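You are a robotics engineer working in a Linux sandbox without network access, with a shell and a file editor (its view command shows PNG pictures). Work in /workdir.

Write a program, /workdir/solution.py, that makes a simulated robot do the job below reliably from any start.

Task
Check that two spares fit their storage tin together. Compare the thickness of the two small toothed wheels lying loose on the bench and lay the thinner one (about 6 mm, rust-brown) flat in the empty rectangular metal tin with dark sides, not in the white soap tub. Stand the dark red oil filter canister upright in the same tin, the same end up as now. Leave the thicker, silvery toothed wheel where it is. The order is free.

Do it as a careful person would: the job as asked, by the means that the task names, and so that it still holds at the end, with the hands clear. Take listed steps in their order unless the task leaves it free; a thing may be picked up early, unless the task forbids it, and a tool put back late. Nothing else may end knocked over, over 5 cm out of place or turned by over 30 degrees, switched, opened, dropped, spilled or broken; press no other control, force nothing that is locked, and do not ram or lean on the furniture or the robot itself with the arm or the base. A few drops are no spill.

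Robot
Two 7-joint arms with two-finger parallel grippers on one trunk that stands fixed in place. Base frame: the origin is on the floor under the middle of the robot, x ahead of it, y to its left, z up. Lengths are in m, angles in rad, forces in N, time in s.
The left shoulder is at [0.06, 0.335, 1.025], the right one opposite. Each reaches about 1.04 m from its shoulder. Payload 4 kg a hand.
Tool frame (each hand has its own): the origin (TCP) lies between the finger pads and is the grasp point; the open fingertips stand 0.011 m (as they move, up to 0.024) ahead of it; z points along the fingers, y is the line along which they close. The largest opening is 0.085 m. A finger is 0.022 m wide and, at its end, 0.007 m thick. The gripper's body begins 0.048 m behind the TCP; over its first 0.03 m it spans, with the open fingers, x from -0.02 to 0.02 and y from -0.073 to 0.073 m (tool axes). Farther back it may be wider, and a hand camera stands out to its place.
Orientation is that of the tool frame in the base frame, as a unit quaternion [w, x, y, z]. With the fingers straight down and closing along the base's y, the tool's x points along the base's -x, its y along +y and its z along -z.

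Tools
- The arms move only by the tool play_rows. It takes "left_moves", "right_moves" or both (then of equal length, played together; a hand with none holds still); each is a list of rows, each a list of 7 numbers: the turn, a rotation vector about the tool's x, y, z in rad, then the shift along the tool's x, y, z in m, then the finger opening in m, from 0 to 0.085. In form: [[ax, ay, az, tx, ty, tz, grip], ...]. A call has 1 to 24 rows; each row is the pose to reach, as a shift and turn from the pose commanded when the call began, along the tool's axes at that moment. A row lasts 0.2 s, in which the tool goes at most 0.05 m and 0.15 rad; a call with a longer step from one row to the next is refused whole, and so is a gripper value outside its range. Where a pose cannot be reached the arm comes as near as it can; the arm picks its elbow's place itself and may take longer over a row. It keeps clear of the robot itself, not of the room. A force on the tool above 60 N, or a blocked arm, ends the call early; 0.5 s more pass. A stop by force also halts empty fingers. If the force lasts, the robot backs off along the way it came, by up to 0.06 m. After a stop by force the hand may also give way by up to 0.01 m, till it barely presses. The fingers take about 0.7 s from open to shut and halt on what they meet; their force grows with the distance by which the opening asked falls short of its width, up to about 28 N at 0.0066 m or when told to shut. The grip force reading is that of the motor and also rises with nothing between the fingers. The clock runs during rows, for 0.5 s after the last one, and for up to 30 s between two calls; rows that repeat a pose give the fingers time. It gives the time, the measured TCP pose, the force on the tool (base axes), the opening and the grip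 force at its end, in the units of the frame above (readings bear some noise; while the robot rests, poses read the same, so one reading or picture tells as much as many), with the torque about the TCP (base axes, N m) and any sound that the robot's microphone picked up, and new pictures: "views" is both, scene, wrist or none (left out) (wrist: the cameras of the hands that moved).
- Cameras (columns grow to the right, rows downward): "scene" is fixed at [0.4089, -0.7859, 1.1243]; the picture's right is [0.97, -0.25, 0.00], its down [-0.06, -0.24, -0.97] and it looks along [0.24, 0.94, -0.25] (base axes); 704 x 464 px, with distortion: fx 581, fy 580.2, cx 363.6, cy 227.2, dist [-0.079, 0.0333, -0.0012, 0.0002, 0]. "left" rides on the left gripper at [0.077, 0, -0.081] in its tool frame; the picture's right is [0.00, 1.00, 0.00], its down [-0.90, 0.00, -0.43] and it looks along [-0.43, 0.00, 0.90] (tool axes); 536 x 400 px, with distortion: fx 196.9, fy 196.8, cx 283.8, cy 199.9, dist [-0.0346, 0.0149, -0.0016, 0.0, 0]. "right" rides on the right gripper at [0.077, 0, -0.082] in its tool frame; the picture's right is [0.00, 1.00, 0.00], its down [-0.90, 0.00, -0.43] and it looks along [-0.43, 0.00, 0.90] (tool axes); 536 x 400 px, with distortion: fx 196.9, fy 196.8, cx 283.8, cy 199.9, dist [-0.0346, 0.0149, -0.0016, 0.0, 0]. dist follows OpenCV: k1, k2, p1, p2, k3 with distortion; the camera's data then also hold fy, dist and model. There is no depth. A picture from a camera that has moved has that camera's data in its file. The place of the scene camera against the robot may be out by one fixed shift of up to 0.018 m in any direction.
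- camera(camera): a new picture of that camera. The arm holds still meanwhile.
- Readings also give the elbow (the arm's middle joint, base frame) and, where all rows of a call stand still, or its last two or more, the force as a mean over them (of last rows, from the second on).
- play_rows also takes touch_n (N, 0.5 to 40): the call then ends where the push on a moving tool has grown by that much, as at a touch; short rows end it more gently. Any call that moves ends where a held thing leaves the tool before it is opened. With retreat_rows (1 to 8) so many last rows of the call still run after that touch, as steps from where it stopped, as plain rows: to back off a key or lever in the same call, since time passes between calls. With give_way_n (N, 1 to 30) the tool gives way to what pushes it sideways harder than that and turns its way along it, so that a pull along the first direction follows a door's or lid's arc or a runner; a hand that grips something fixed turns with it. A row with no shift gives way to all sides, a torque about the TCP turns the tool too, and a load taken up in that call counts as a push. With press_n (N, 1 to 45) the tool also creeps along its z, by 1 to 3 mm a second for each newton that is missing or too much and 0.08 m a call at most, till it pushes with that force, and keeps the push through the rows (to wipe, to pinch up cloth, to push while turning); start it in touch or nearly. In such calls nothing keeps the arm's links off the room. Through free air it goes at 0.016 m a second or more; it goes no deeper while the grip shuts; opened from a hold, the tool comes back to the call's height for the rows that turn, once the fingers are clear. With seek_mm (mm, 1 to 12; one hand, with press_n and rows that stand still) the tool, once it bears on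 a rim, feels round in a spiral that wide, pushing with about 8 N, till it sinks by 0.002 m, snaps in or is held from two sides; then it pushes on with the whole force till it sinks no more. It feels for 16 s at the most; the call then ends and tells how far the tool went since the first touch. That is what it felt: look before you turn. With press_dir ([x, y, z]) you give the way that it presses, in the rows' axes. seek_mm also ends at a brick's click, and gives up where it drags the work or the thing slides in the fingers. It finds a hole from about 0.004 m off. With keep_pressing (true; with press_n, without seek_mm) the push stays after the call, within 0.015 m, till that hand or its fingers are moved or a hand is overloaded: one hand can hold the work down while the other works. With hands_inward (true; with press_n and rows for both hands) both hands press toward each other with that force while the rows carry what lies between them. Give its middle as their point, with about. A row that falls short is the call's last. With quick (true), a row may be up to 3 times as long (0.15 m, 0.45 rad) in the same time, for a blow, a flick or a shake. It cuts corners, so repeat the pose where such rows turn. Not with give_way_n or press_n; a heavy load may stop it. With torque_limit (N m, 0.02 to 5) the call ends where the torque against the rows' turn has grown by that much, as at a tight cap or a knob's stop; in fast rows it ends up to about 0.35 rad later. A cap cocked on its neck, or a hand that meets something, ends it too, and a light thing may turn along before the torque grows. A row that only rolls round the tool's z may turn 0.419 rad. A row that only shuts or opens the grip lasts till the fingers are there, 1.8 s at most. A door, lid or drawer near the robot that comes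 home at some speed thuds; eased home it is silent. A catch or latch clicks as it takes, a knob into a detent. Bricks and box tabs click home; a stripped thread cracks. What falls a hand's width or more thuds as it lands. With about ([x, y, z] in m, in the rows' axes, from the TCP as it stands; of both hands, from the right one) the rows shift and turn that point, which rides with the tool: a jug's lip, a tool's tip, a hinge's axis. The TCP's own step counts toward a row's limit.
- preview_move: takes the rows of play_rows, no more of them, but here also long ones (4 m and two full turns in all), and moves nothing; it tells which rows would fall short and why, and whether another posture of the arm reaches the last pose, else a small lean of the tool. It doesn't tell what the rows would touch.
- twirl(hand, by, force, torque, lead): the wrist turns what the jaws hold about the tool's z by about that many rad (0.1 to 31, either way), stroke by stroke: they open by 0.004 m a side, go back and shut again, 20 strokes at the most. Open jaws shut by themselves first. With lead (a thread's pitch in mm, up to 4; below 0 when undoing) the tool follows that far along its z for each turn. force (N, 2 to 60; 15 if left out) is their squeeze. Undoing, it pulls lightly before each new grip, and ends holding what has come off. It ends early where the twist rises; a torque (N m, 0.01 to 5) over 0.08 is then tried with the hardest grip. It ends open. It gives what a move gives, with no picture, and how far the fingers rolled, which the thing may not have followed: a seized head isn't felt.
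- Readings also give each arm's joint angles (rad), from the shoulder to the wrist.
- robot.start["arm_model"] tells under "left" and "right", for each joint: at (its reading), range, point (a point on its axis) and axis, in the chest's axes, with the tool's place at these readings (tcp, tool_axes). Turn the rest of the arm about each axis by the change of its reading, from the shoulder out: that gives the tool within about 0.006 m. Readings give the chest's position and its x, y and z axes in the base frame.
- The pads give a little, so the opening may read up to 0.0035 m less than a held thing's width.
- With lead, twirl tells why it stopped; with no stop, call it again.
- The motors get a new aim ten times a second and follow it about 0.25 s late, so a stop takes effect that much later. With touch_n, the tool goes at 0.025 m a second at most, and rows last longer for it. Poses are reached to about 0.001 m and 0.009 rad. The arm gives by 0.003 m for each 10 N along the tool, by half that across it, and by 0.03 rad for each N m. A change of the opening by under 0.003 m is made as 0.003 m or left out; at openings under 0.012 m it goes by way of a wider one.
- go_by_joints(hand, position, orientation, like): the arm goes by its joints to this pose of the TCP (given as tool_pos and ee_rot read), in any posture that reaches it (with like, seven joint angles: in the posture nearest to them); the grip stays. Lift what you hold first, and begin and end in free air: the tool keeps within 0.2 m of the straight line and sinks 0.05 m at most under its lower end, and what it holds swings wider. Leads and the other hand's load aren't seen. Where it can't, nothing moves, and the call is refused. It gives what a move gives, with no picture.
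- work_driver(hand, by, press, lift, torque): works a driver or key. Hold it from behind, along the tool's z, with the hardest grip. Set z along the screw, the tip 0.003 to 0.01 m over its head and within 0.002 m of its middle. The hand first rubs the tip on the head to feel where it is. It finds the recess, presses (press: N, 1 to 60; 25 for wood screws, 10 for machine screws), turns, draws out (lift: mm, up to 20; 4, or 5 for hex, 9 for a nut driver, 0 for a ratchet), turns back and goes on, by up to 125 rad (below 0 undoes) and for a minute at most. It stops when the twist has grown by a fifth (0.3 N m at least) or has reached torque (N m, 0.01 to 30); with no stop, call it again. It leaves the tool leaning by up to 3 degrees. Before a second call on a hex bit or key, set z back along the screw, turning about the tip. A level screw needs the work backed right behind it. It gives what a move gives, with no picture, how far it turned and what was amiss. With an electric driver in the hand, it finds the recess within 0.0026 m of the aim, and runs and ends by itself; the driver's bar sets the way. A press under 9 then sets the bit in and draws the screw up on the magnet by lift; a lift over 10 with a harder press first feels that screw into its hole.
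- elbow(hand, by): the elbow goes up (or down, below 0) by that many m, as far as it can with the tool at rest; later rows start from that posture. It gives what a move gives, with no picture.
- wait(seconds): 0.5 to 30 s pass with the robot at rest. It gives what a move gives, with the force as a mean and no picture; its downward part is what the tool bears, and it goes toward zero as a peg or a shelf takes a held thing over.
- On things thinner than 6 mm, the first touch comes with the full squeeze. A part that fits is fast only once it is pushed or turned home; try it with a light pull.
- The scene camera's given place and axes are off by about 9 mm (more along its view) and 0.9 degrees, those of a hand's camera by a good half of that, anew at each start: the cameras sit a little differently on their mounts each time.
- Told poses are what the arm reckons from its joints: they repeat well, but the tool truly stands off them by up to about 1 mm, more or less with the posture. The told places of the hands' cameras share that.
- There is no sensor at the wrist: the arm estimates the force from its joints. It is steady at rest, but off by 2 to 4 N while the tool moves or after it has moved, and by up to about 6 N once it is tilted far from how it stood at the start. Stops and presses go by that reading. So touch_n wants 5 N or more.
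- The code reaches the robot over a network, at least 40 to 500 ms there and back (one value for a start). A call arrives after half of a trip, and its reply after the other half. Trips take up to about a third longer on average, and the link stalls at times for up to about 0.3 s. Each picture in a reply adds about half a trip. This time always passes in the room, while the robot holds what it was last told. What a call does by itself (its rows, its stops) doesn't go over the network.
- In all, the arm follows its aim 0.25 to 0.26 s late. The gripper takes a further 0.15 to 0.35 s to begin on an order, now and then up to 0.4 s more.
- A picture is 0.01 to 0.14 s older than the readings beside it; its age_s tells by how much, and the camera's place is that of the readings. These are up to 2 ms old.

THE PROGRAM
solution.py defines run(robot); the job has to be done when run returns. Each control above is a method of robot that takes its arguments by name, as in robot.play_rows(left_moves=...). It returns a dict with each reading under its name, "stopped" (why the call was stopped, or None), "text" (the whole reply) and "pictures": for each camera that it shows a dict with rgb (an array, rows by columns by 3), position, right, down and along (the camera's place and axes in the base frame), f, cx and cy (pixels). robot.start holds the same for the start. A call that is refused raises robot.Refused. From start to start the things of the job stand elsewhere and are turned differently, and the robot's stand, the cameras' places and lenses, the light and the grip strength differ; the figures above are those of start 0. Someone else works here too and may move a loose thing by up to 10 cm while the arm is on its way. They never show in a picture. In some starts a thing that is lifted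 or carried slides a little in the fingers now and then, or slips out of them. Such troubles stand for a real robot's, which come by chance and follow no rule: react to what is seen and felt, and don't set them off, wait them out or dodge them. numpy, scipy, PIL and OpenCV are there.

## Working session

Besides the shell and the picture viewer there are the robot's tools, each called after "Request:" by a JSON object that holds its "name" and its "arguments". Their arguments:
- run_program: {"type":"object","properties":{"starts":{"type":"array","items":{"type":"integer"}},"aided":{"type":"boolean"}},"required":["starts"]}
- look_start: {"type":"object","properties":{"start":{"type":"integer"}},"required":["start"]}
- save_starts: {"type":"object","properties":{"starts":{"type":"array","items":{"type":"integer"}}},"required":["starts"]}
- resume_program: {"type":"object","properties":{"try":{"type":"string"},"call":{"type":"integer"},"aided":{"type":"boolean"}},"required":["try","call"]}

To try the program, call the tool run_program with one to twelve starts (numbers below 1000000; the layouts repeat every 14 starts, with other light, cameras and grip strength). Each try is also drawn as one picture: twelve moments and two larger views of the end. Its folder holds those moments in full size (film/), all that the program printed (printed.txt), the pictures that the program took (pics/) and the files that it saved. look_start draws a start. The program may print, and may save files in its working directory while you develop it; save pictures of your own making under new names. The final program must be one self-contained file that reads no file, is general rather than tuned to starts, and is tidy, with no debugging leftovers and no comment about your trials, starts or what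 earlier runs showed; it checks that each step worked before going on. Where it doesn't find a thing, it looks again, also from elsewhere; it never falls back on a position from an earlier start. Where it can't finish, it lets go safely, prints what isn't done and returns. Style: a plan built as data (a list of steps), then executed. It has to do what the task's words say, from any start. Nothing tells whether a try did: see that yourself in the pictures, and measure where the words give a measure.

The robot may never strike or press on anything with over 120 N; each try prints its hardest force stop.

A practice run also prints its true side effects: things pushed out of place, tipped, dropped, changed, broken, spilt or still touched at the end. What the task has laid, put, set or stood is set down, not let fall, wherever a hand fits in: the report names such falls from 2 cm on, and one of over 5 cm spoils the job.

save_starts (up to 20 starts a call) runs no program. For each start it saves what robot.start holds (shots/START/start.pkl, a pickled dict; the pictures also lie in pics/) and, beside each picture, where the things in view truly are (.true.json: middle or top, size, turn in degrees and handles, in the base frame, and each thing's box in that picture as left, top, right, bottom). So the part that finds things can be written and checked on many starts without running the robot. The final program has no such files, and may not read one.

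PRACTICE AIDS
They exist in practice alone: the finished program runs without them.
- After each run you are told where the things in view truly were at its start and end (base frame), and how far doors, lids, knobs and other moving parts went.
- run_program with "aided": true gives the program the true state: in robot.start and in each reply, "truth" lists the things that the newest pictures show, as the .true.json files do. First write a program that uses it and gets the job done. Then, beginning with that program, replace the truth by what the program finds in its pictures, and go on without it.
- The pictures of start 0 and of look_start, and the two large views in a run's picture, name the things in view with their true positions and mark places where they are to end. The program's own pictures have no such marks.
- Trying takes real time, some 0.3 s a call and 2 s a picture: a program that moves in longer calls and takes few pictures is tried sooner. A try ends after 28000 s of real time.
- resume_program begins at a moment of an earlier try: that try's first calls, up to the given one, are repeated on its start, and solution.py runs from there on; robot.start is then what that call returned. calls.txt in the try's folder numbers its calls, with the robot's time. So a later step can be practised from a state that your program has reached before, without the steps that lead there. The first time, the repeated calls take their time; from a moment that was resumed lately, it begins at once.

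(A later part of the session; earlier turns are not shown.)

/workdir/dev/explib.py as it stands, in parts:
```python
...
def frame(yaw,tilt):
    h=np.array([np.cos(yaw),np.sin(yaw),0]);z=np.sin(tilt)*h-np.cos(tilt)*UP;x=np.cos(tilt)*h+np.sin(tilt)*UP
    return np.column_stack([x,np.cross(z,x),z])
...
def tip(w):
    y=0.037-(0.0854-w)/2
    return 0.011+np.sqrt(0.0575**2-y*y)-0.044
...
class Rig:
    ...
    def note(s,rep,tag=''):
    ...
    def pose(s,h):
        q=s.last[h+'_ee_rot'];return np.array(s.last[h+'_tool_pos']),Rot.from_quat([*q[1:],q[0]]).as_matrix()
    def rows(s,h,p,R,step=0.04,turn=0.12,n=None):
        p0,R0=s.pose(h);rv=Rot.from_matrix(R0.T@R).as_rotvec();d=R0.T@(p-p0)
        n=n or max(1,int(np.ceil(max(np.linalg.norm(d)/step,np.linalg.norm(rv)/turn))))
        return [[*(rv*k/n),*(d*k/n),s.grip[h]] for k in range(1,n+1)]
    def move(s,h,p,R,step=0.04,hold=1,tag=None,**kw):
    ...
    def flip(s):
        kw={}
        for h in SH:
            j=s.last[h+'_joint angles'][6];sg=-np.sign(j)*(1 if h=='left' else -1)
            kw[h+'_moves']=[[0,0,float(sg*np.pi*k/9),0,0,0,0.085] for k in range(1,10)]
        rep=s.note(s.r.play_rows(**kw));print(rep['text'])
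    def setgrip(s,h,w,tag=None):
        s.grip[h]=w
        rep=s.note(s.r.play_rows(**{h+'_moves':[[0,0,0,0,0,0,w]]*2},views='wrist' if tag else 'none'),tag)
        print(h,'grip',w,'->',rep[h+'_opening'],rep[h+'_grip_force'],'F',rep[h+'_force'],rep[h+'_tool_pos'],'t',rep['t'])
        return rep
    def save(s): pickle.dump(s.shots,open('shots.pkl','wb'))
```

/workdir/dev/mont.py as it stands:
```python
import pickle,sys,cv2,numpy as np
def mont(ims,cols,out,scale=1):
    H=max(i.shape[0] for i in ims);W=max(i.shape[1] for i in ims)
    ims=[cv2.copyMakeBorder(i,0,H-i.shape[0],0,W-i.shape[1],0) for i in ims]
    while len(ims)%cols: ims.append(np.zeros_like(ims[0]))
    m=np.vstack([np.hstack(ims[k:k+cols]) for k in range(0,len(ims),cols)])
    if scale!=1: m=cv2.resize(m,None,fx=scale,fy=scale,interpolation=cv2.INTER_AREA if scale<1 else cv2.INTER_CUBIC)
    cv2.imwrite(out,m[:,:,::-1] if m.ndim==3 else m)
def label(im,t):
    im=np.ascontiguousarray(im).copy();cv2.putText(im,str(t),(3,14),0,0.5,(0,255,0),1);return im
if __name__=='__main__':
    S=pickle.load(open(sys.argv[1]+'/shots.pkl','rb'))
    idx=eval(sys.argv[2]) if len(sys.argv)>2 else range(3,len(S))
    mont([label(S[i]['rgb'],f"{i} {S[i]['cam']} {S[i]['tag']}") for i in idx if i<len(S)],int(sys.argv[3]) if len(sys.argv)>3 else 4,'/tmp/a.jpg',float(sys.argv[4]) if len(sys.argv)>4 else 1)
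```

```bash
cd /workdir; python3 - <<'E'
import sys;sys.path.insert(0,'dev')
from mont import *
S=pickle.load(open('runs/005_start13/shots.pkl','rb'))
ims=[label(cv2.resize(s['rgb'][130:360,130:430],None,fx=1.6,fy=1.6,interpolation=cv2.INTER_CUBIC),s['tag']) for s in S[3:] if s['tag'].startswith(('open','rim'))]
d=pickle.load(open('shots/14/start.pkl','rb'))['pictures']['scene']['rgb']
ims.append(cv2.resize(d[360:460,240:370],None,fx=3.68,fy=3.68,interpolation=cv2.INTER_CUBIC))
mont(ims,3,'/tmp/a.jpg')
E
cat > dev/exp3.py <<'E'
import sys,io
def run(robot):
    out=sys.stdout;sys.stdout=open('log.txt','w');res=[]
    g=Rig(robot)
    g.flip()
    D=np.radians
    h='right'
    g.move(h,[0.62,-0.2,0.98],frame(0,D(20)),tag='look')
    for tl,dz,extra in ((0,0.001,0),(0,0.018,0),(30,0.001,0),(0,0.001,1)):
        t=g.truth['bolt tray'];c=np.array(t['top']);ty=D((t['yaw']+90)%180-90);yw=ty+(D(90) if extra else 0)
        R=frame(yw,D(tl));g.grip[h]=0.052
        p=c+[0,0,tip(0.052)*np.cos(D(tl))+0.011*np.sin(D(tl))+dz]
        g.move(h,p+[0,0,0.05],R,tag='over');g.move(h,p,R,step=0.01)
        far=0.030 if extra else 0.012
        for sg in (1,-1,1):
            g.move(h,p+sg*far*R[:,1],R,step=0.003,hold=2,tag='push')
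            t=g.truth['bolt tray'];pp,RR=g.pose(h);tp=pp+RR[:,2]*tip(0.052)
            off=(tp-t['top'])@R[:,1]*sg
            res.append((tl,dz,sg,'thick',round((0.057 if extra else 0.0395)-off-g.last[h+'_opening']/2,4),t['top'],t['yaw'],g.last[h+'_force']))
        g.move(h,p,R,step=0.005);g.move(h,p+[0,0,0.05],R,tag='up')
    g.save();sys.stdout.close();sys.stdout=out
    for r in res: print(r)
E
cat dev/explib.py dev/exp3.py > solution.py
```

```text
(no output)
```

View /tmp/a.jpg

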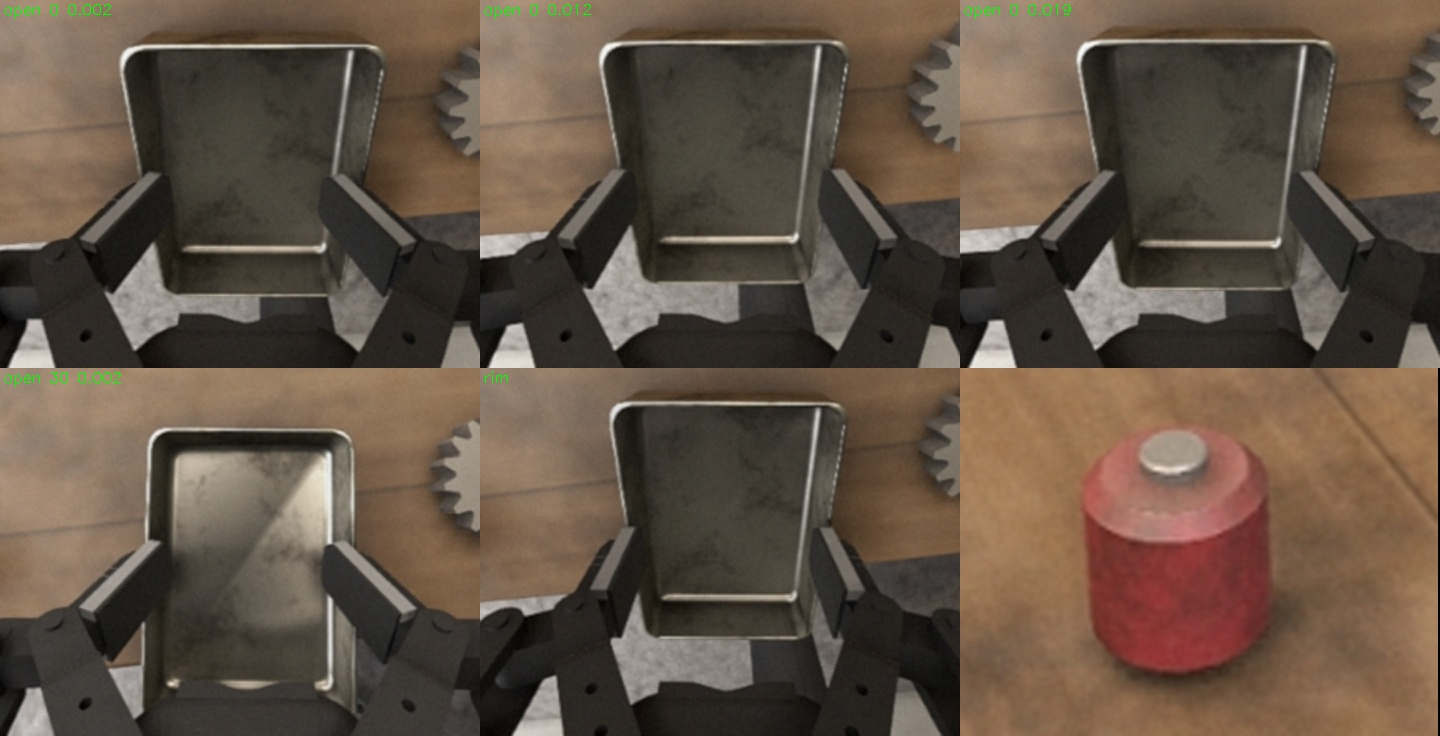

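Request:
{"name": "run_program", "arguments": {"starts": [13], "aided": true}}

```text
start 13: the program ran to its end; ended at 74 s after 30 calls; force stops 0; side effects: none; picture: runs/006_start13/film.png
truly, at the start (base frame, m): old sprocket middle [0.72, -0.342, 0.803], turned -111.0 degrees; bolt tray top [0.677, 0.04, 0.804], turned -6.0 degrees; used oil filter middle [0.682, 0.228, 0.828], turned -33.0 degrees; tin of bolts middle [0.677, 0.04, 0.814], turned -6.0 degrees; gear wheel middle [0.7, -0.07, 0.806], turned -90.0 degrees
truly, at the end (base frame, m): old sprocket middle [0.72, -0.342, 0.803], turned -111.0 degrees; bolt tray top [0.676, 0.034, 0.804], turned -6.0 degrees; used oil filter middle [0.682, 0.228, 0.828], turned -33.0 degrees; tin of bolts middle [0.676, 0.034, 0.814], turned -6.0 degrees; gear wheel middle [0.7, -0.07, 0.806], turned -90.0 degrees; red valve tool middle [0.96, 0.149, 0.806], turned -70.0 degrees; new inner tube valve middle [0.924, -0.24, 0.836], turned -90.0 degrees; left bench drawer middle [0.788, 0.37, 0.685], slid to 0.0 (shut 0.0, open 0.33); fourteenth length of the rear tyre bead middle [1.002, 0.321, 0.898], turned to -0.0 degrees (shut 0.0, open 85.0)
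truly, parts that move: left bench drawer slides from 0 (shut) to 330 (open) mm: 0 at the start, 0 to 0 on the way, 0 at the end; fourteenth length of the rear tyre bead turns from 0 (shut) to 85 (open) degrees: -0 at the start, -0 to -0 on the way, -0 at the end
(0, 0.001, 1, 'thick', np.float64(0.0131), [0.675, 0.029, 0.804], -6.0, [0.4, 0.8, 0.0])
(0, 0.001, -1, 'thick', np.float64(0.0132), [0.677, 0.051, 0.804], -6.0, [-0.7, -1.8, -0.4])
(0, 0.001, 1, 'thick', np.float64(0.0134), [0.675, 0.029, 0.804], -6.0, [0.8, 0.5, -0.9])
(0, 0.018, 1, 'thick', np.float64(0.0067), [0.675, 0.035, 0.804], -6.0, [1.4, 0.9, 0.4])
(0, 0.018, -1, 'thick', np.float64(0.0071), [0.677, 0.046, 0.804], -6.0, [0.7, -0.1, -0.9])
(0, 0.018, 1, 'thick', np.float64(0.007), [0.675, 0.035, 0.804], -6.0, [-1.1, 0.9, 0.1])
(30, 0.001, 1, 'thick', np.float64(0.0131), [0.674, 0.024, 0.804], -6.0, [0.4, 0.2, -1.9])
(30, 0.001, -1, 'thick', np.float64(0.0137), [0.676, 0.047, 0.804], -6.0, [-1.2, -2.6, 0.0])
(30, 0.001, 1, 'thick', np.float64(0.013), [0.674, 0.023, 0.804], -5.0, [-1.3, -0.7, -0.4])
(0, 0.001, 1, 'thick', np.float64(0.0135), [0.676, 0.034, 0.804], -6.0, [-1.4, -0.9, 1.3])
(0, 0.001, -1, 'thick', np.float64(0.0143), [0.661, 0.036, 0.804], -6.0, [0.2, -0.6, 0.6])
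(0, 0.001, 1, 'thick', np.float64(0.0138), [0.676, 0.034, 0.804], -6.0, [-0.4, 1.6, -0.5])
```

```bash
mkdir -p /workdir/src && cd /workdir && cat > src/10_geometry.py <<'E'
"""Lay the thin toothed wheel and stand the oil filter in the metal tin.

Lengths are in m and angles in rad, in the robot's base frame.  The hands work with their
cameras on the side away from the robot, and lean outward where the arm needs the reach.
"""
from dataclasses import dataclass, field, replace
from functools import lru_cache
from itertools import combinations

import cv2
import numpy as np
from scipy import ndimage, optimize
from scipy.spatial.transform import Rotation

# ------------------------------------------------------------------ the robot and the things

UP = np.array([0.0, 0.0, 1.0])
SIDE = {"left": 1.0, "right": -1.0}
SHOULDER = {hand: np.array([0.06, 0.335 * side, 1.025]) for hand, side in SIDE.items()}
WRIST_TO_TCP = 0.3095
EASY_REACH, FULL_REACH = 0.705, 0.730       # from the shoulder to the wrist
WIDE_OPEN = 0.085
FINGER_HALF_WIDTH = 0.011

BENCH_HEIGHT = 0.80                         # a first guess; it is measured by sight and touch
WORK_AREA = ((0.45, 1.10), (-0.62, 0.62))   # x and y of what the hands can get at

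TIN_OUTER = np.array([0.060, 0.0425])       # half length and half width
TIN_INNER = np.array([0.057, 0.0395])
TIN_HEIGHT, TIN_FLOOR = 0.029, 0.004
CARRY_HEIGHT = TIN_HEIGHT + 0.012           # of a carried thing's foot, over the bench
TRAVEL_HEIGHT = 0.13                        # of an empty hand's TCP, over the bench


@dataclass(frozen=True)
class Kind:
    """A round thing's size, and how the fingers take it."""
    name: str
    radius: float
    height: float
    grip_height: float = 0.0    # of the fingers' lowest corner, over the thing's foot
    approach: float = 0.0       # opening on the way down to it
    release: float = 0.0        # opening that lets it go inside the tin


THIN_WHEEL = Kind("thin wheel", 0.024, 0.006, 0.0005, 0.058, 0.051)
THICK_WHEEL = Kind("thick wheel", 0.028, 0.012)
FILTER = Kind("oil filter", 0.024, 0.056, 0.029, 0.066, 0.058)


@dataclass
class Thing:
    """Where a round thing is: the middle of its underside, and its axis from there up."""
    kind: Kind
    foot: np.ndarray
    axis: np.ndarray = field(default_factory=UP.copy)
    match: float = 1.0

    @property
    def middle(self):
        return self.foot + self.axis * self.kind.height / 2

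    @property
    def lean(self):
        return float(np.arccos(np.clip(self.axis[2], -1, 1)))

    @property
    def top(self):
        rise = abs(self.axis[2]) * self.kind.height / 2 + np.sin(self.lean) * self.kind.radius
        return self.middle[2] + rise

    def distance(self, xy):
        """Level distance from points to the thing's outline; negative inside it."""
        radius = self.kind.radius + np.sin(self.lean) * self.kind.height / 4
        return np.linalg.norm(xy - self.middle[:2], axis=-1) - radius


@dataclass
class Tin:
    """Where the tin is: the middle of its underside, and the direction of its long sides."""
    foot: np.ndarray
    yaw: float
    match: float = 1.0

    @property
    def axes(self):
        return np.array([heading(self.yaw)[:2], heading(self.yaw + np.pi / 2)[:2]])

    @property
    def top(self):
        return self.foot[2] + TIN_HEIGHT

    @property
    def floor(self):
        return self.foot[2] + TIN_FLOOR

    def local(self, xy):
        return (xy - self.foot[:2]) @ self.axes.T

    def spot(self, local):
        return np.append(self.foot[:2] + local @ self.axes, self.floor)

    def inset(self, xy):
        """How far points lie inside the walls."""
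        return np.min(TIN_INNER - np.abs(self.local(xy)), axis=-1)

    def distance(self, xy):
        """Level distance from points to the walls, from either side."""
        beyond = np.abs(self.local(xy)) - TIN_OUTER
        outside = np.linalg.norm(np.maximum(beyond, 0), axis=-1) + np.minimum(beyond.max(-1), 0)
        return np.maximum(outside, self.inset(xy))

    def holds(self, thing):
        return self.inset(thing.middle[:2]) > thing.kind.radius - 0.004


def heading(yaw):
    return np.array([np.cos(yaw), np.sin(yaw), 0.0])


def bearing(hand, point):
    """The direction from a shoulder to a point."""
    dx, dy = point[:2] - SHOULDER[hand][:2]
    return float(np.arctan2(dy, dx))


def unit(vector):
    return vector / np.linalg.norm(vector)


def tool_axes(yaw, tilt):
    """The tool's axes with its fingers down, leaning by tilt toward yaw and closing level."""
    z = np.sin(tilt) * heading(yaw) - np.cos(tilt) * UP
    x = np.cos(tilt) * heading(yaw) + np.sin(tilt) * UP
    return np.column_stack([x, np.cross(z, x), z])


@dataclass(frozen=True)
class Pose:
    """A pose of the tool."""
    position: np.ndarray
    yaw: float
    tilt: float

    @property
    def axes(self):
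        return tool_axes(self.yaw, self.tilt)

    @staticmethod
    def putting(tool_point, at, yaw, tilt):
        """The pose that brings a point of the tool frame to a place."""
        return Pose(at - tool_axes(yaw, tilt) @ tool_point, yaw, tilt)

    def shifted(self, by):
        return replace(self, position=self.position + by)

    def at_height(self, z):
        return self.shifted(UP * (z - self.position[2]))

    def place(self, tool_points):
        return self.position + tool_points @ self.axes.T

    def toward(self, other, part):
        return Pose(self.position + part * (other.position - self.position),
                    self.yaw + part * (other.yaw - self.yaw),
                    self.tilt + part * (other.tilt - self.tilt))

    def stretch(self, hand):
        """How far the wrist is from the shoulder."""
        return np.linalg.norm(self.position - WRIST_TO_TCP * self.axes[:, 2] - SHOULDER[hand])

    def within_reach(self, hand):
        """The pose, drawn level toward the shoulder as far as the arm needs."""
        pose = self
        for _ in range(100):
            if pose.stretch(hand) <= FULL_REACH - 0.005:
                break
            pose = pose.shifted(-0.003 * heading(bearing(hand, pose.position)))
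        return pose


def tip_length(opening):
    """How far the fingertips stand ahead of the TCP: they swing on links as they close."""
    sideways = 0.037 - (0.0854 - opening) / 2
    return np.sqrt(0.0575 ** 2 - sideways ** 2) - 0.033


def finger_corner(opening):
    """The middle between the fingers' lowest corners, in the tool frame."""
    return np.array([-FINGER_HALF_WIDTH, 0.0, tip_length(opening)])


def hand_boxes(opening):
    """The gripper as boxes in the tool frame: ranges of x, y and z."""
    gap, tip = opening / 2, tip_length(opening)
    one_side = [((-0.011, 0.011), (gap, gap + 0.007), (tip - 0.006, tip)),
                ((-0.011, 0.011), (gap, gap + 0.0135), (tip - 0.0375, tip - 0.006)),
                ((-0.0135, 0.0135), (gap, gap + 0.031), (tip - 0.046, tip - 0.0375)),
                ((-0.02, 0.02), (max(gap - 0.008, 0), gap + 0.031), (-0.078, tip - 0.044))]
    other_side = [(x, (-y[1], -y[0]), z) for x, y, z in one_side]
    body = [((-0.02, 0.02), (-0.04, 0.04), (-0.078, -0.048)),
            ((-0.04, 0.04), (-0.04, 0.04), (-0.12, -0.095)),
            ((-0.06, -0.035), (-0.018, 0.018), (-0.12, -0.083))]
    return one_side + other_side + body


@lru_cache(maxsize=None)
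def hand_points(opening):
    """Points all over the gripper and its camera, in the tool frame."""
    camera = ((0.063, 0.097), (-0.014, 0.014), (-0.108, -0.075))
    points = []
    for box in hand_boxes(opening) + [camera]:
        pitch = 0.0045 if box[2][1] > -0.005 else 0.009
        lines = [np.linspace(low, high, int(np.ceil((high - low) / pitch)) + 1) for low, high in box]
        grid = np.stack(np.meshgrid(*lines, indexing="ij"), axis=-1)
        skin = np.ones(grid.shape[:3], bool)
        skin[1:-1, 1:-1, :-1] = False
        points.append(grid[skin])
    return np.concatenate(points)


def grip_point(kind, tilt):
    """Where a standing thing's foot should be in the tool frame for the pads to hold it well."""
    ahead = min(FINGER_HALF_WIDTH, max(0.0015, kind.height / 16) / max(np.tan(tilt), 1e-6))
    return finger_corner(2 * kind.radius) + tool_axes(0, tilt).T @ [ahead, 0, -kind.grip_height]


def clearance(points, obstacles):
    """The least gap between points and things, on a way straight down to where the points are."""
    least = 1.0
    for obstacle in obstacles:
        low = points[points[:, 2] < obstacle.top + 0.02]
        if len(low):
            level, over = obstacle.distance(low[:, :2]), low[:, 2] - obstacle.top
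            gaps = np.where(over > 0, np.hypot(np.maximum(level, 0), over), level)
            least = min(least, float(gaps.min()))
    return least

E
cat > dev/exp4.py <<'E'
import sys,pickle
D=np.radians
SPOTS=np.stack(np.meshgrid(np.arange(-33,33.1,1)/1000,np.arange(-15,15.1,1)/1000,indexing='ij'),-1).reshape(-1,2)
WALL=np.min(TIN_INNER-np.abs(SPOTS),axis=1)-0.024
GAP=np.linalg.norm(SPOTS[:,None]-SPOTS[None],axis=2)-0.048
ROOM=np.minimum(GAP,WALL[None]).max(1)
def rc(hand,pose,lift):
    s=max(pose.stretch(hand),pose.shifted(UP*lift).stretch(hand))
    return np.inf if s>FULL_REACH else (max(0,s-EASY_REACH)/0.03)**2
def best_pick(hand,tilt,th,obs):
    b=(np.inf,None)
    for d in D(np.arange(-90,91,10)):
        p=Pose.putting(grip_point(th.kind,tilt),th.foot,bearing(hand,th.foot)+d,tilt);c=rc(hand,p,0.042)+0.2*d*d
        if c<b[0]:
            c+=3*(max(0,0.012-clearance(p.place(hand_points(th.kind.approach)),obs))/0.012)**2
            if c<b[0]: b=(c,p)
    return b
def best_place(hand,tilt,kind,tin,other,obs):
    b=(np.inf,None,None,None);gp=grip_point(kind,tilt)
    room=ROOM if other is None else np.linalg.norm(SPOTS-tin.local(other.foot[:2]),axis=1)-0.048
    for k in range(-60,60):
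        yaw=tin.yaw+D(3*k);d=(yaw-bearing(hand,tin.foot)+np.pi)%(2*np.pi)-np.pi
        if abs(d)>D(100): continue
        yaw=bearing(hand,tin.foot)+d
        p=Pose.putting(gp,tin.spot(np.zeros(2)),yaw,tilt);P=p.place(hand_points(0.048));L=tin.local(P[P[:,2]<tin.top+0.001,:2])
        m=np.minimum(WALL,room)
        if len(L): m=np.minimum(m,np.minimum((TIN_INNER-L.max(0)-SPOTS).min(1),(TIN_INNER+L.min(0)+SPOTS).min(1)))
        sc=m+0.05*room+0.02*WALL
        for half in (SPOTS[:,0]>0,SPOTS[:,0]<0):
            i=np.argmax(np.where(half,sc,-1));f=tin.spot(SPOTS[i]);q=Pose.putting(gp,f,yaw,tilt)
            c=rc(hand,q,0.038)+0.2*d*d+6*(max(0,0.005-m[i])/0.005)**2
            if c<b[0]:
                c+=3*(max(0,0.012-clearance(q.place(hand_points(0.052)),obs))/0.012)**2
                if c<b[0]: b=(c,q,f,m[i])
    return b
def run(robot):
    out=sys.stdout;sys.stdout=open('log.txt','w');res=[]
    g=Rig(robot)
    try: job(robot,g,res)
    finally:
        g.save();sys.stdout.close();sys.stdout=out
        for r in res: print(*r)
def job(robot,g,res):
    g.flip()
    def both(poses,tag):
        n=max(len(g.rows(h,p.position,p.axes)) for h,p in poses.items())
        kw={}
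        for h,p in poses.items():
            r=g.rows(h,p.position,p.axes,n=n);kw[h+'_moves']=[[float(v) for v in x] for x in r+r[-1:]*2]
        g.note(robot.play_rows(**kw,views='wrist' if tag else 'none'),tag)
    cam=np.array([0.077,0,-0.082])
    for x,ys,H,yaw,tilt in ((0.72,(0.22,-0.22),0.33,0,22),(0.78,(0.33,-0.15),0.26,45,12),(0.78,(0.22,-0.22),0.24,0,36),(0.78,(0.15,-0.33),0.26,-45,16)):
        both({h:Pose.putting(cam,np.array([x,y,0.8+H]),D(yaw),D(tilt)).within_reach(h) for h,y in zip(SIDE,ys)},'survey')
    park={h:Pose(np.array([0.45,0.45*s,1.05]),0,D(20)) for h,s in SIDE.items()}
    both(park,None)
    def mv(h,p,**kw): return g.move(h,p.position,p.axes,**kw)
    def state():
        T=g.truth;th=lambda k,n:Thing(k,np.array(T[n]['centre'])-UP*k.height/2)
        return Tin(np.array(T['bolt tray']['top'])-UP*0.004,D(T['bolt tray']['yaw'])),{THIN_WHEEL:th(THIN_WHEEL,'old sprocket'),THICK_WHEEL:th(THICK_WHEEL,'gear wheel'),FILTER:th(FILTER,'used oil filter')}
    cur=None
    for kind,tn in ((THIN_WHEEL,'old sprocket'),(FILTER,'used oil filter')):
      for attempt in range(7):
        tin,T=state();th=T[kind]
        if g.truth[tn]['tilt']>10: res.append(('leaning',g.truth[tn]));return
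        if tin.holds(th): break
        obs=[t for k,t in T.items() if k is not kind];other=T[THIN_WHEEL] if kind is FILTER else None
        plans=[]
        for h in SIDE:
            for tilt in D(np.arange(0,46,3)):
                a=best_pick(h,tilt,th,obs+[tin])
                if a[0]<np.inf:
                    b=best_place(h,tilt,kind,tin,other,obs);plans.append((a[0]+b[0]+1.5*tilt**2,h,tilt,a,b))
        c,h,tilt,a,b=min(plans,key=lambda p:p[0])
        if c==np.inf: res.append(('no plan',));return
        res.append((kind.name,h,'tilt',round(np.degrees(tilt)),'yaws',round(np.degrees(a[1].yaw)),round(np.degrees(b[1].yaw)),'spot',np.round(tin.local(b[2][:2])*1000),'m',round(b[3]*1000,1),'cost',round(c,2)))
        if cur and cur!=h: mv(cur,park[cur])
        cur=h;p=a[1];g.grip[h]=kind.approach
        mv(h,p.at_height(0.95).within_reach(h),tag='high '+tn)
        if np.linalg.norm(state()[1][kind].foot-th.foot)>0.003: res.append(('moved high',));continue
        mv(h,p.shifted(UP*0.04),hold=2,tag='low '+tn)
        if np.linalg.norm(state()[1][kind].foot-th.foot)>0.003: res.append(('moved low',));mv(h,p.at_height(0.95).within_reach(h));continue
        if kind is THIN_WHEEL:
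            mv(h,p.shifted(UP*0.005),step=0.005,touch_n=6);mv(h,p.shifted(-UP*0.008),step=0.001,hold=0,touch_n=6)
            pp,RR=g.pose(h);z=(pp+RR@finger_corner(kind.approach))[2];p=p.shifted(UP*(z-0.8));mv(h,p,hold=2)
        else: mv(h,p,step=0.005,touch_n=6)
        w=g.setgrip(h,0.0,tag='shut '+tn)[h+'_opening'];t0=g.last['t']
        def rel():
            pp,RR=g.pose(h);return np.round(tool_axes(0,tilt)@RR.T@(np.array(g.truth[tn]['centre'])-pp)*1000),g.truth[tn]['tilt']
        r0=rel()
        def lost(where):
            if g.last[h+'_opening']>0.04 and 'left the tool' not in (g.last['stopped'] or ''): return False
            pp,RR=g.pose(h);tl=g.last['t']-t0;g.setgrip(h,kind.approach,tag='lost '+tn);g.move(h,Pose(pp,p.yaw,tilt).at_height(0.95).within_reach(h).position,RR,tag='lost high '+tn)
            res.append(('  lost',where,round(tl,1),np.round(pp,3),g.truth[tn]['centre'],g.truth[tn]['tilt']));return True
        up=p.shifted(UP*CARRY_HEIGHT);mv(h,up,step=0.01)
        if lost('lift'): continue
        goal=b[1].shifted(UP*(CARRY_HEIGHT-0.004));way=[goal]
        if kind is THIN_WHEEL:
            held=hand_points(0.048)
            for off in (0,0.05,-0.05,0.1,-0.1,0.15,-0.15):
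                via=up.toward(goal,0.5).shifted(np.array([off,0,0]));ps=[up.toward(via,f) for f in np.linspace(0,1,10)]+[via.toward(goal,f) for f in np.linspace(0,1,10)]
                if all(clearance(q.place(held),[T[FILTER]])>0.015 and T[FILTER].distance(q.position[:2])>0.045 and q.stretch(h)<FULL_REACH for q in ps): break
            else: res.append(('no way',));return
            if off: way=[via,goal]
        for q in way:
            mv(h,q,step=0.02,hold=2,tag='hover '+tn)
            if g.last['stopped']: break
        if lost('carry'): continue
        r1=rel();tin2,T2=state()
        if np.linalg.norm(tin2.foot-tin.foot)>0.003: res.append(('  tin moved',tin2.foot-tin.foot))
        b=best_place(h,tilt,kind,tin2,T2[THIN_WHEEL] if kind is FILTER else None,obs);q=b[1]
        if q is None: res.append(('no place',));return
        mv(h,q.shifted(UP*(CARRY_HEIGHT-0.004)),step=0.02,hold=2,tag='hover '+tn)
        if lost('adjust'): continue
        mv(h,q.shifted(UP*0.005),step=0.005,touch_n=6,tag='in '+tn)
        if lost('down'): continue
        if not g.last['stopped']: mv(h,q.shifted(-UP*0.008),step=0.001,hold=0,touch_n=6)
        res.append(('  w',w,'rel',r0,r1,rel(),'dz',round((g.pose(h)[0]-q.position)[2]*1000,1),'held',round(g.last['t']-t0,1)))
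        g.setgrip(h,kind.release)
        mv(h,q.shifted(UP*0.038),step=0.008)
        g.grip[h]=0.085
        mv(h,q.at_height(0.94).within_reach(h),tag='after '+tn)
        tin3,T3=state();res.append(('  at',np.round(tin3.local(T3[kind].foot[:2])*1000),g.truth[tn]['tilt'],'tin shift',np.round((tin3.foot-tin2.foot)*1000)))
        mv(h,Pose.putting(cam,tin3.foot+UP*0.22-0.05*heading(q.yaw),bearing(h,tin3.foot),D(38)).within_reach(h),tag='after2 '+tn)
    both(park,None)
E
cat dev/explib.py src/10_geometry.py dev/exp4.py > solution.py; python3 -c "import solution"
```

```text
(no output)
```

Request:
{"name": "run_program", "arguments": {"starts": [0,3,10], "aided": true}}

```text
start 0: the program ran to its end; ended at 86 s after 38 calls; force stops 0; side effects: none; picture: runs/007_start0/film.png
truly, at the start (base frame, m): old sprocket middle [0.607, -0.265, 0.803], turned -174.0 degrees; bolt tray top [0.73, -0.19, 0.804], turned -111.0 degrees; used oil filter middle [0.732, 0.123, 0.828], turned 56.0 degrees; gear wheel middle [0.65, -0.07, 0.806], turned -90.0 degrees
truly, at the end (base frame, m): old sprocket middle [0.723, -0.21, 0.807], turned -143.0 degrees; bolt tray top [0.73, -0.19, 0.804], turned -111.0 degrees; used oil filter middle [0.731, -0.159, 0.832], turned 34.0 degrees
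truly, parts that move: fourteenth length of the rear tyre bead turns from 0 (shut) to 85 (open) degrees: -0 at the start, -0 to -0 on the way, -0 at the end; thirteenth length of the rear tyre bead turns from 0 (shut) to 85 (open) degrees: -0 at the start, -0 to -0 on the way, -0 at the end; fifteenth length of the rear tyre bead turns from 0 (shut) to 85 (open) degrees: -0 at the start, -0 to -0 on the way, -0 at the end; left bench drawer slides from 0 (shut) to 330 (open) mm: 0 at the start, 0 to 0 on the way, 0 at the end; twelfth length of the rear tyre bead turns from 0 (shut) to 85 (open) degrees: -0 at the start, -0 to -0 on the way, -0 at the end; sixteenth length of the rear tyre bead turns from 0 (shut) to 85 (open) degrees: -0 at the start, -0 to -0 on the way, -0 at the end; eleventh length of the rear tyre bead turns from 0 (shut) to 85 (open) degrees: -0 at the start, -0 to -0 on the way, -0 at the end; new inner tube valve pin slides from 0 (shut) to 2 (open) mm: -0 at the start, -0 to -0 on the way, -0 at the end
thin wheel right tilt 0 yaws 7 30 spot [21.  0.] m 3.4 cost 0.62
moved low
thin wheel right tilt 0 yaws -2 30 spot [21.  0.] m 3.4 cost 0.62
  w 0.0476 rel (array([ -0.,  -0., -18.]), 0) (array([ -0.,  -1., -18.]), 0) (array([  0.,  -1., -18.]), 0) dz -1.0 held 11.0
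  at [21.  1.] 0 tin shift [0. 0. 0.]
oil filter right tilt 24 yaws 34 12 spot [-29. -11.] m 3.5 cost 0.8
  w 0.0476 rel (array([  7.,  -0., -25.]), 0) (array([  7.,  -0., -25.]), 0) (array([  7.,  -1., -25.]), 0) dz 0.3 held 11.4
  at [-29. -10.] 0 tin shift [0. 0. 0.]

start 3: the program ran to its end; ended at 57 s after 22 calls; force stops 0; side effects: tray bit is still touched; picture: runs/007_start3/film.png
truly, at the start (base frame, m): old sprocket middle [0.72, -0.18, 0.803], turned -100.0 degrees; bolt tray top [0.847, 0.239, 0.804], turned -175.0 degrees; used oil filter middle [0.771, 0.098, 0.828], turned -161.0 degrees; gear wheel middle [0.75, -0.07, 0.806], turned -90.0 degrees
truly, at the end (base frame, m): old sprocket middle [0.716, -0.122, 0.843], turned -104.0 degrees; bolt tray top [0.847, 0.239, 0.804], turned -175.0 degrees; used oil filter middle [0.771, 0.098, 0.828], turned -161.0 degrees; gear wheel middle [0.75, -0.07, 0.806], turned -90.0 degrees; new inner tube valve middle [0.974, -0.24, 0.836], turned -90.0 degrees; tin of bolts middle [0.847, 0.239, 0.814], turned -175.0 degrees; new inner tube middle [1.094, -0.24, 0.819]; red valve tool middle [1.01, 0.149, 0.806], turned -70.0 degrees; soap brush middle [1.11, -0.27, 0.808], turned -90.0 degrees
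truly, parts that move: left bench drawer slides from 0 (shut) to 330 (open) mm: 0 at the start, 0 to 0 on the way, 0 at the end; thirteenth length of the rear tyre bead turns from 0 (shut) to 85 (open) degrees: -0 at the start, -0 to -0 on the way, -0 at the end; fourteenth length of the rear tyre bead turns from 0 (shut) to 85 (open) degrees: -0 at the start, -0 to -0 on the way, -0 at the end; fifteenth length of the rear tyre bead turns from 0 (shut) to 85 (open) degrees: -0 at the start, -0 to -0 on the way, -0 at the end; twelfth length of the rear tyre bead turns from 0 (shut) to 85 (open) degrees: -0 at the start, -0 to -0 on the way, -0 at the end
thin wheel left tilt 39 yaws -38 -46 spot [-18.   4.] m 2.6 cost 2.17
  lost lift 1.8 [ 0.715 -0.176  0.864] [0.716, -0.122, 0.803] 0
thin wheel left tilt 33 yaws -85 -43 spot [-18.   2.] m 2.3 cost 2.67
no way

start 10: the program ran to its end; ended at 189 s after 83 calls; force stops 0; side effects: none; picture: runs/007_start10/film.png
truly, at the start (base frame, m): old sprocket middle [0.89, -0.285, 0.803], turned -91.0 degrees; bolt tray top [0.881, 0.062, 0.804], turned -122.0 degrees; used oil filter middle [0.833, 0.321, 0.828], turned 11.0 degrees
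truly, at the end (base frame, m): old sprocket middle [0.865, 0.036, 0.807], turned -38.0 degrees; bolt tray top [0.88, 0.062, 0.804], turned -122.0 degrees; used oil filter middle [0.887, 0.087, 0.832], turned -5.0 degrees
truly, parts that move: fourteenth length of the rear tyre bead turns from 0 (shut) to 85 (open) degrees: -0 at the start, -0 to -0 on the way, -0 at the end; left bench drawer slides from 0 (shut) to 330 (open) mm: 0 at the start, 0 to 0 on the way, 0 at the end; thirteenth length of the rear tyre bead turns from 0 (shut) to 85 (open) degrees: -0 at the start, -0 to -0 on the way, -0 at the end; fifteenth length of the rear tyre bead turns from 0 (shut) to 85 (open) degrees: -0 at the start, -0 to -0 on the way, -0 at the end; twelfth length of the rear tyre bead turns from 0 (shut) to 85 (open) degrees: -0 at the start, -0 to -0 on the way, -0 at the end; sixteenth length of the rear tyre bead turns from 0 (shut) to 85 (open) degrees: -0 at the start, -0 to -0 on the way, -0 at the end; right bench drawer slides from 0 (shut) to 330 (open) mm: 0 at the start, 0 to 0 on the way, 0 at the end; new inner tube valve pin slides from 0 (shut) to 2 (open) mm: -0 at the start, -0 to -0 on the way, -0 at the end
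thin wheel right tilt 42 yaws 3 58 spot [30.  0.] m 2.0 cost 3.28
  lost carry 3.6 [ 0.877 -0.207  0.865] [0.888, -0.243, 0.803] 0
thin wheel right tilt 42 yaws 6 58 spot [30.  0.] m 2.0 cost 3.28
  lost lift 1.9 [ 0.879 -0.243  0.857] [0.888, -0.241, 0.803] 0
thin wheel right tilt 42 yaws 6 58 spot [30.  0.] m 2.0 cost 3.28
  lost lift 1.5 [ 0.88  -0.242  0.857] [0.888, -0.24, 0.803] 0
thin wheel right tilt 42 yaws 7 58 spot [30.  0.] m 2.0 cost 3.28
  lost lift 2.2 [ 0.88 -0.24  0.86] [0.888, -0.238, 0.803] 0
thin wheel right tilt 42 yaws 7 58 spot [30.  0.] m 2.0 cost 3.28
  lost carry 3.8 [ 0.874 -0.152  0.861] [0.883, -0.187, 0.803] 0
thin wheel right tilt 42 yaws 10 58 spot [30.  0.] m 2.0 cost 3.28
  w 0.0477 rel (array([  8.,  -0., -21.]), 0) (array([  7.,  -0., -21.]), 0) (array([  7.,   0., -20.]), 0) dz -0.5 held 12.4
  at [30.  1.] 0 tin shift [-1.  0.  0.]
oil filter left tilt 33 yaws -1 -17 spot [-25.  -7.] m 7.6 cost 0.5
  w 0.0481 rel (array([  8.,  -0., -25.]), 0) (array([  8.,   0., -25.]), 0) (array([  7.,   0., -25.]), 0) dz 0.2 held 12.9
  at [-25.  -7.] 0 tin shift [0. 0. 0.]
```

```bash
cd /workdir; ls . src dev; cat > dev/exp2.py <<'E'
import sys,io
def run(robot):
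    out=sys.stdout;sys.stdout=open('log.txt','w');res=[]
    g=Rig(robot)
    g.flip()
    D=np.radians
    h='right'
    g.move(h,[0.7,-0.25,0.98],frame(0,D(25)),tag='look')
    far=g.truth['old sprocket']['centre'][0]>0.8
    for tl,yw in (((24,0),(24,8),(24,16))*2 if far else ((36,0),(39,8),(42,0),(42,8),(42,16),(45,0))):
      for k in range(3):
        t=g.truth['old sprocket'];c=np.array(t['centre']);R=frame(D(yw),D(tl));hd=np.array([np.cos(D(yw)),np.sin(D(yw)),0])
        u=min(0.011,0.0015/max(1e-6,np.tan(D(tl))))
        corner=np.array([c[0],c[1],0.8])-u*hd
        p=corner-tip(0.048)*R[:,2]+0.011*R[:,0]
        g.grip[h]=0.058
        g.move(h,p+[0,0,0.04],R)
        p2=p+(tip(0.048)-tip(0.058))*R[:,2]
        g.move(h,p2+[0,0,0.012],R,hold=2,tag=f'pre {tl} {yw}')
        if np.linalg.norm(c-g.truth['old sprocket']['centre'])<0.003: break
        res.append('moved');g.move(h,p+[0,0,0.04],R)
      g.move(h,p2+[0,0,0.004],R,hold=2)
      rep=g.move(h,p2-[0,0,0.006],R,step=0.001,hold=0,touch_n=5)
      p[2]+=(g.pose(h)[0]-p2)[2]+0.0005
      g.move(h,p,R,hold=2)
      w=g.setgrip(h,0.0)[h+'_opening']
      a=g.move(h,p+[0,0,0.04],R,step=0.01,tag=f'lift {tl} {yw}');za=g.truth['old sprocket']['centre'][2]
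      b=g.move(h,p+[0,-0.08,0.04],R,step=0.02)
      c=g.move(h,p+[0,0,0.04],R,step=0.02,tag='back');zb=g.truth['old sprocket']['centre'][2]
      res.append((tl,yw,w,[int(bool(r['stopped'])) for r in (a,b,c)],za,zb,g.truth['old sprocket']['tilt']))
      if c[h+'_opening']>0.04:
        g.move(h,p+[0,0,0.005],R,hold=2)
        g.move(h,p-[0,0,0.005],R,step=0.001,hold=0,touch_n=5)
      g.setgrip(h,0.054)
      g.move(h,p+[0,0,0.04],R,step=0.01,tag='after')
    g.save();sys.stdout.close();sys.stdout=out
    for r in res: print(r)
E
cat dev/explib.py dev/exp2.py > solution.py
```

```text
.:
dev
pics
runs
shots
solution.py
src
start0

dev:
dev_kin.py
dev_list.py
exp1.py
exp2.py
exp3.py
exp4.py
explib.py
mont.py

src:
10_geometry.py
```

Request:
{"name": "run_program", "arguments": {"starts": [1,11,10], "aided": true}}

```text
start 1: the program ran to its end; ended at 162 s after 80 calls; force stops 0; side effects: none; picture: runs/008_start1/film.png
truly, at the start (base frame, m): old sprocket middle [0.632, -0.217, 0.803], turned -34.0 degrees; bolt tray top [0.757, 0.074, 0.804], turned -83.0 degrees; used oil filter middle [0.627, 0.304, 0.828], turned 11.0 degrees
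truly, at the end (base frame, m): old sprocket middle [0.635, -0.22, 0.803], turned -34.0 degrees; bolt tray top [0.757, 0.074, 0.804], turned -83.0 degrees; used oil filter middle [0.627, 0.304, 0.828], turned 11.0 degrees; gear wheel middle [0.65, -0.02, 0.806], turned -90.0 degrees; new inner tube valve middle [0.874, -0.19, 0.836], turned -90.0 degrees; tin of bolts middle [0.757, 0.074, 0.814], turned -83.0 degrees; new inner tube middle [0.994, -0.19, 0.819]; soap brush middle [1.01, -0.22, 0.808], turned -90.0 degrees
truly, parts that move: right bench drawer slides from 0 (shut) to 330 (open) mm: 0 at the start, 0 to 0 on the way, 0 at the end
(36, 0, 0.0476, [0, 0, 0], 0.844, 0.843, 1)
(39, 8, 0.048, [0, 0, 0], 0.842, 0.843, 0)
(42, 0, 0.0476, [0, 0, 0], 0.842, 0.843, 1)
(42, 8, 0.048, [0, 0, 0], 0.843, 0.843, 0)
(42, 16, 0.0468, [0, 0, 0], 0.844, 0.843, 1)
(45, 0, 0.0476, [0, 0, 0], 0.843, 0.843, 0)

start 11: the program ran to its end; ended at 170 s after 80 calls; force stops 0; side effects: none; picture: runs/008_start11/film.png
truly, at the start (base frame, m): old sprocket middle [0.655, -0.258, 0.803], turned -151.0 degrees; bolt tray top [0.772, 0.07, 0.804], turned -173.0 degrees; used oil filter middle [0.69, 0.171, 0.828], turned -140.0 degrees; gear wheel middle [0.7, -0.12, 0.806], turned -90.0 degrees
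truly, at the end (base frame, m): old sprocket middle [0.657, -0.261, 0.803], turned -152.0 degrees; bolt tray top [0.772, 0.07, 0.804], turned -173.0 degrees; used oil filter middle [0.69, 0.171, 0.828], turned -140.0 degrees; gear wheel middle [0.7, -0.12, 0.806], turned -90.0 degrees; new inner tube valve middle [0.924, -0.29, 0.836], turned -90.0 degrees; tin of bolts middle [0.772, 0.07, 0.814], turned -173.0 degrees; new inner tube middle [1.044, -0.29, 0.819]; soap brush middle [1.06, -0.32, 0.808], turned -90.0 degrees
truly, parts that move: right bench drawer slides from 0 (shut) to 330 (open) mm: 0 at the start, 0 to 0 on the way, 0 at the end
(36, 0, 0.0468, [0, 0, 0], 0.843, 0.843, 1)
(39, 8, 0.0476, [0, 0, 0], 0.843, 0.842, 1)
(42, 0, 0.0468, [0, 0, 0], 0.844, 0.843, 0)
(42, 8, 0.0472, [0, 0, 0], 0.843, 0.844, 0)
(42, 16, 0.048, [0, 0, 0], 0.843, 0.844, 1)
(45, 0, 0.0468, [0, 0, 0], 0.843, 0.843, 0)

start 10: the program ran to its end; ended at 148 s after 79 calls; force stops 0; side effects: none; picture: runs/008_start10/film.png
truly, at the start (base frame, m): old sprocket middle [0.89, -0.285, 0.803], turned -91.0 degrees; bolt tray top [0.881, 0.062, 0.804], turned -122.0 degrees; used oil filter middle [0.833, 0.321, 0.828], turned 11.0 degrees
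truly, at the end (base frame, m): old sprocket middle [0.856, -0.189, 0.803], turned -88.0 degrees; bolt tray top [0.881, 0.062, 0.804], turned -122.0 degrees; used oil filter middle [0.833, 0.321, 0.828], turned 11.0 degrees; new inner tube valve pin middle [0.974, -0.19, 0.871], slid to -0.0 (shut 0.0, open 0.002); new inner tube valve middle [0.974, -0.19, 0.836], turned -90.0 degrees; gear wheel middle [0.75, -0.02, 0.806], turned -90.0 degrees; new inner tube middle [1.094, -0.19, 0.819]; soap brush middle [1.11, -0.22, 0.808], turned -90.0 degrees; tin of bolts middle [0.881, 0.062, 0.814], turned -122.0 degrees; sponge middle [1.02, -0.59, 0.816]; red valve tool middle [1.01, 0.199, 0.806], turned -70.0 degrees
truly, parts that move: right bench drawer slides from 0 (shut) to 330 (open) mm: 0 at the start, 0 to 0 on the way, 0 at the end; new inner tube valve pin slides from 0 (shut) to 2 (open) mm: -0 at the start, -0 to -0 on the way, -0 at the end
moved
(24, 0, 0.0481, [0, 0, 0], 0.843, 0.843, 0)
(24, 8, 0.0468, [1, 0, 0], 0.803, 0.803, 0)
(24, 16, 0.0477, [0, 0, 0], 0.843, 0.843, 0)
(24, 0, 0.0477, [1, 0, 0], 0.803, 0.803, 0)
(24, 8, 0.0468, [0, 0, 0], 0.843, 0.843, 0)
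(24, 16, 0.0477, [0, 0, 0], 0.843, 0.843, 1)
```

```bash
cd /workdir; python3 - <<'E'
s=open('dev/exp4.py').read()
s=s.replace("""            for off in (0,0.05,-0.05,0.1,-0.1,0.15,-0.15):
                via=up.toward(goal,0.5).shifted(np.array([off,0,0]))""","""            for off,fr in [(o,f) for o in (0,-0.03,0.03,-0.06,0.06,-0.09,0.09,-0.12,-0.15) for f in (0.5,0.3,0.7,0.85)]:
                via=up.toward(goal,fr).shifted(np.array([off,0,0]))""").replace("range(7)","range(10)")
s=s.replace("res.append((kind.name,h,","attempt==0 and res.append((kind.name,h,")
open('dev/exp4.py','w').write(s)
E
cat dev/explib.py src/10_geometry.py dev/exp4.py > solution.py
```

```text
(no output)
```

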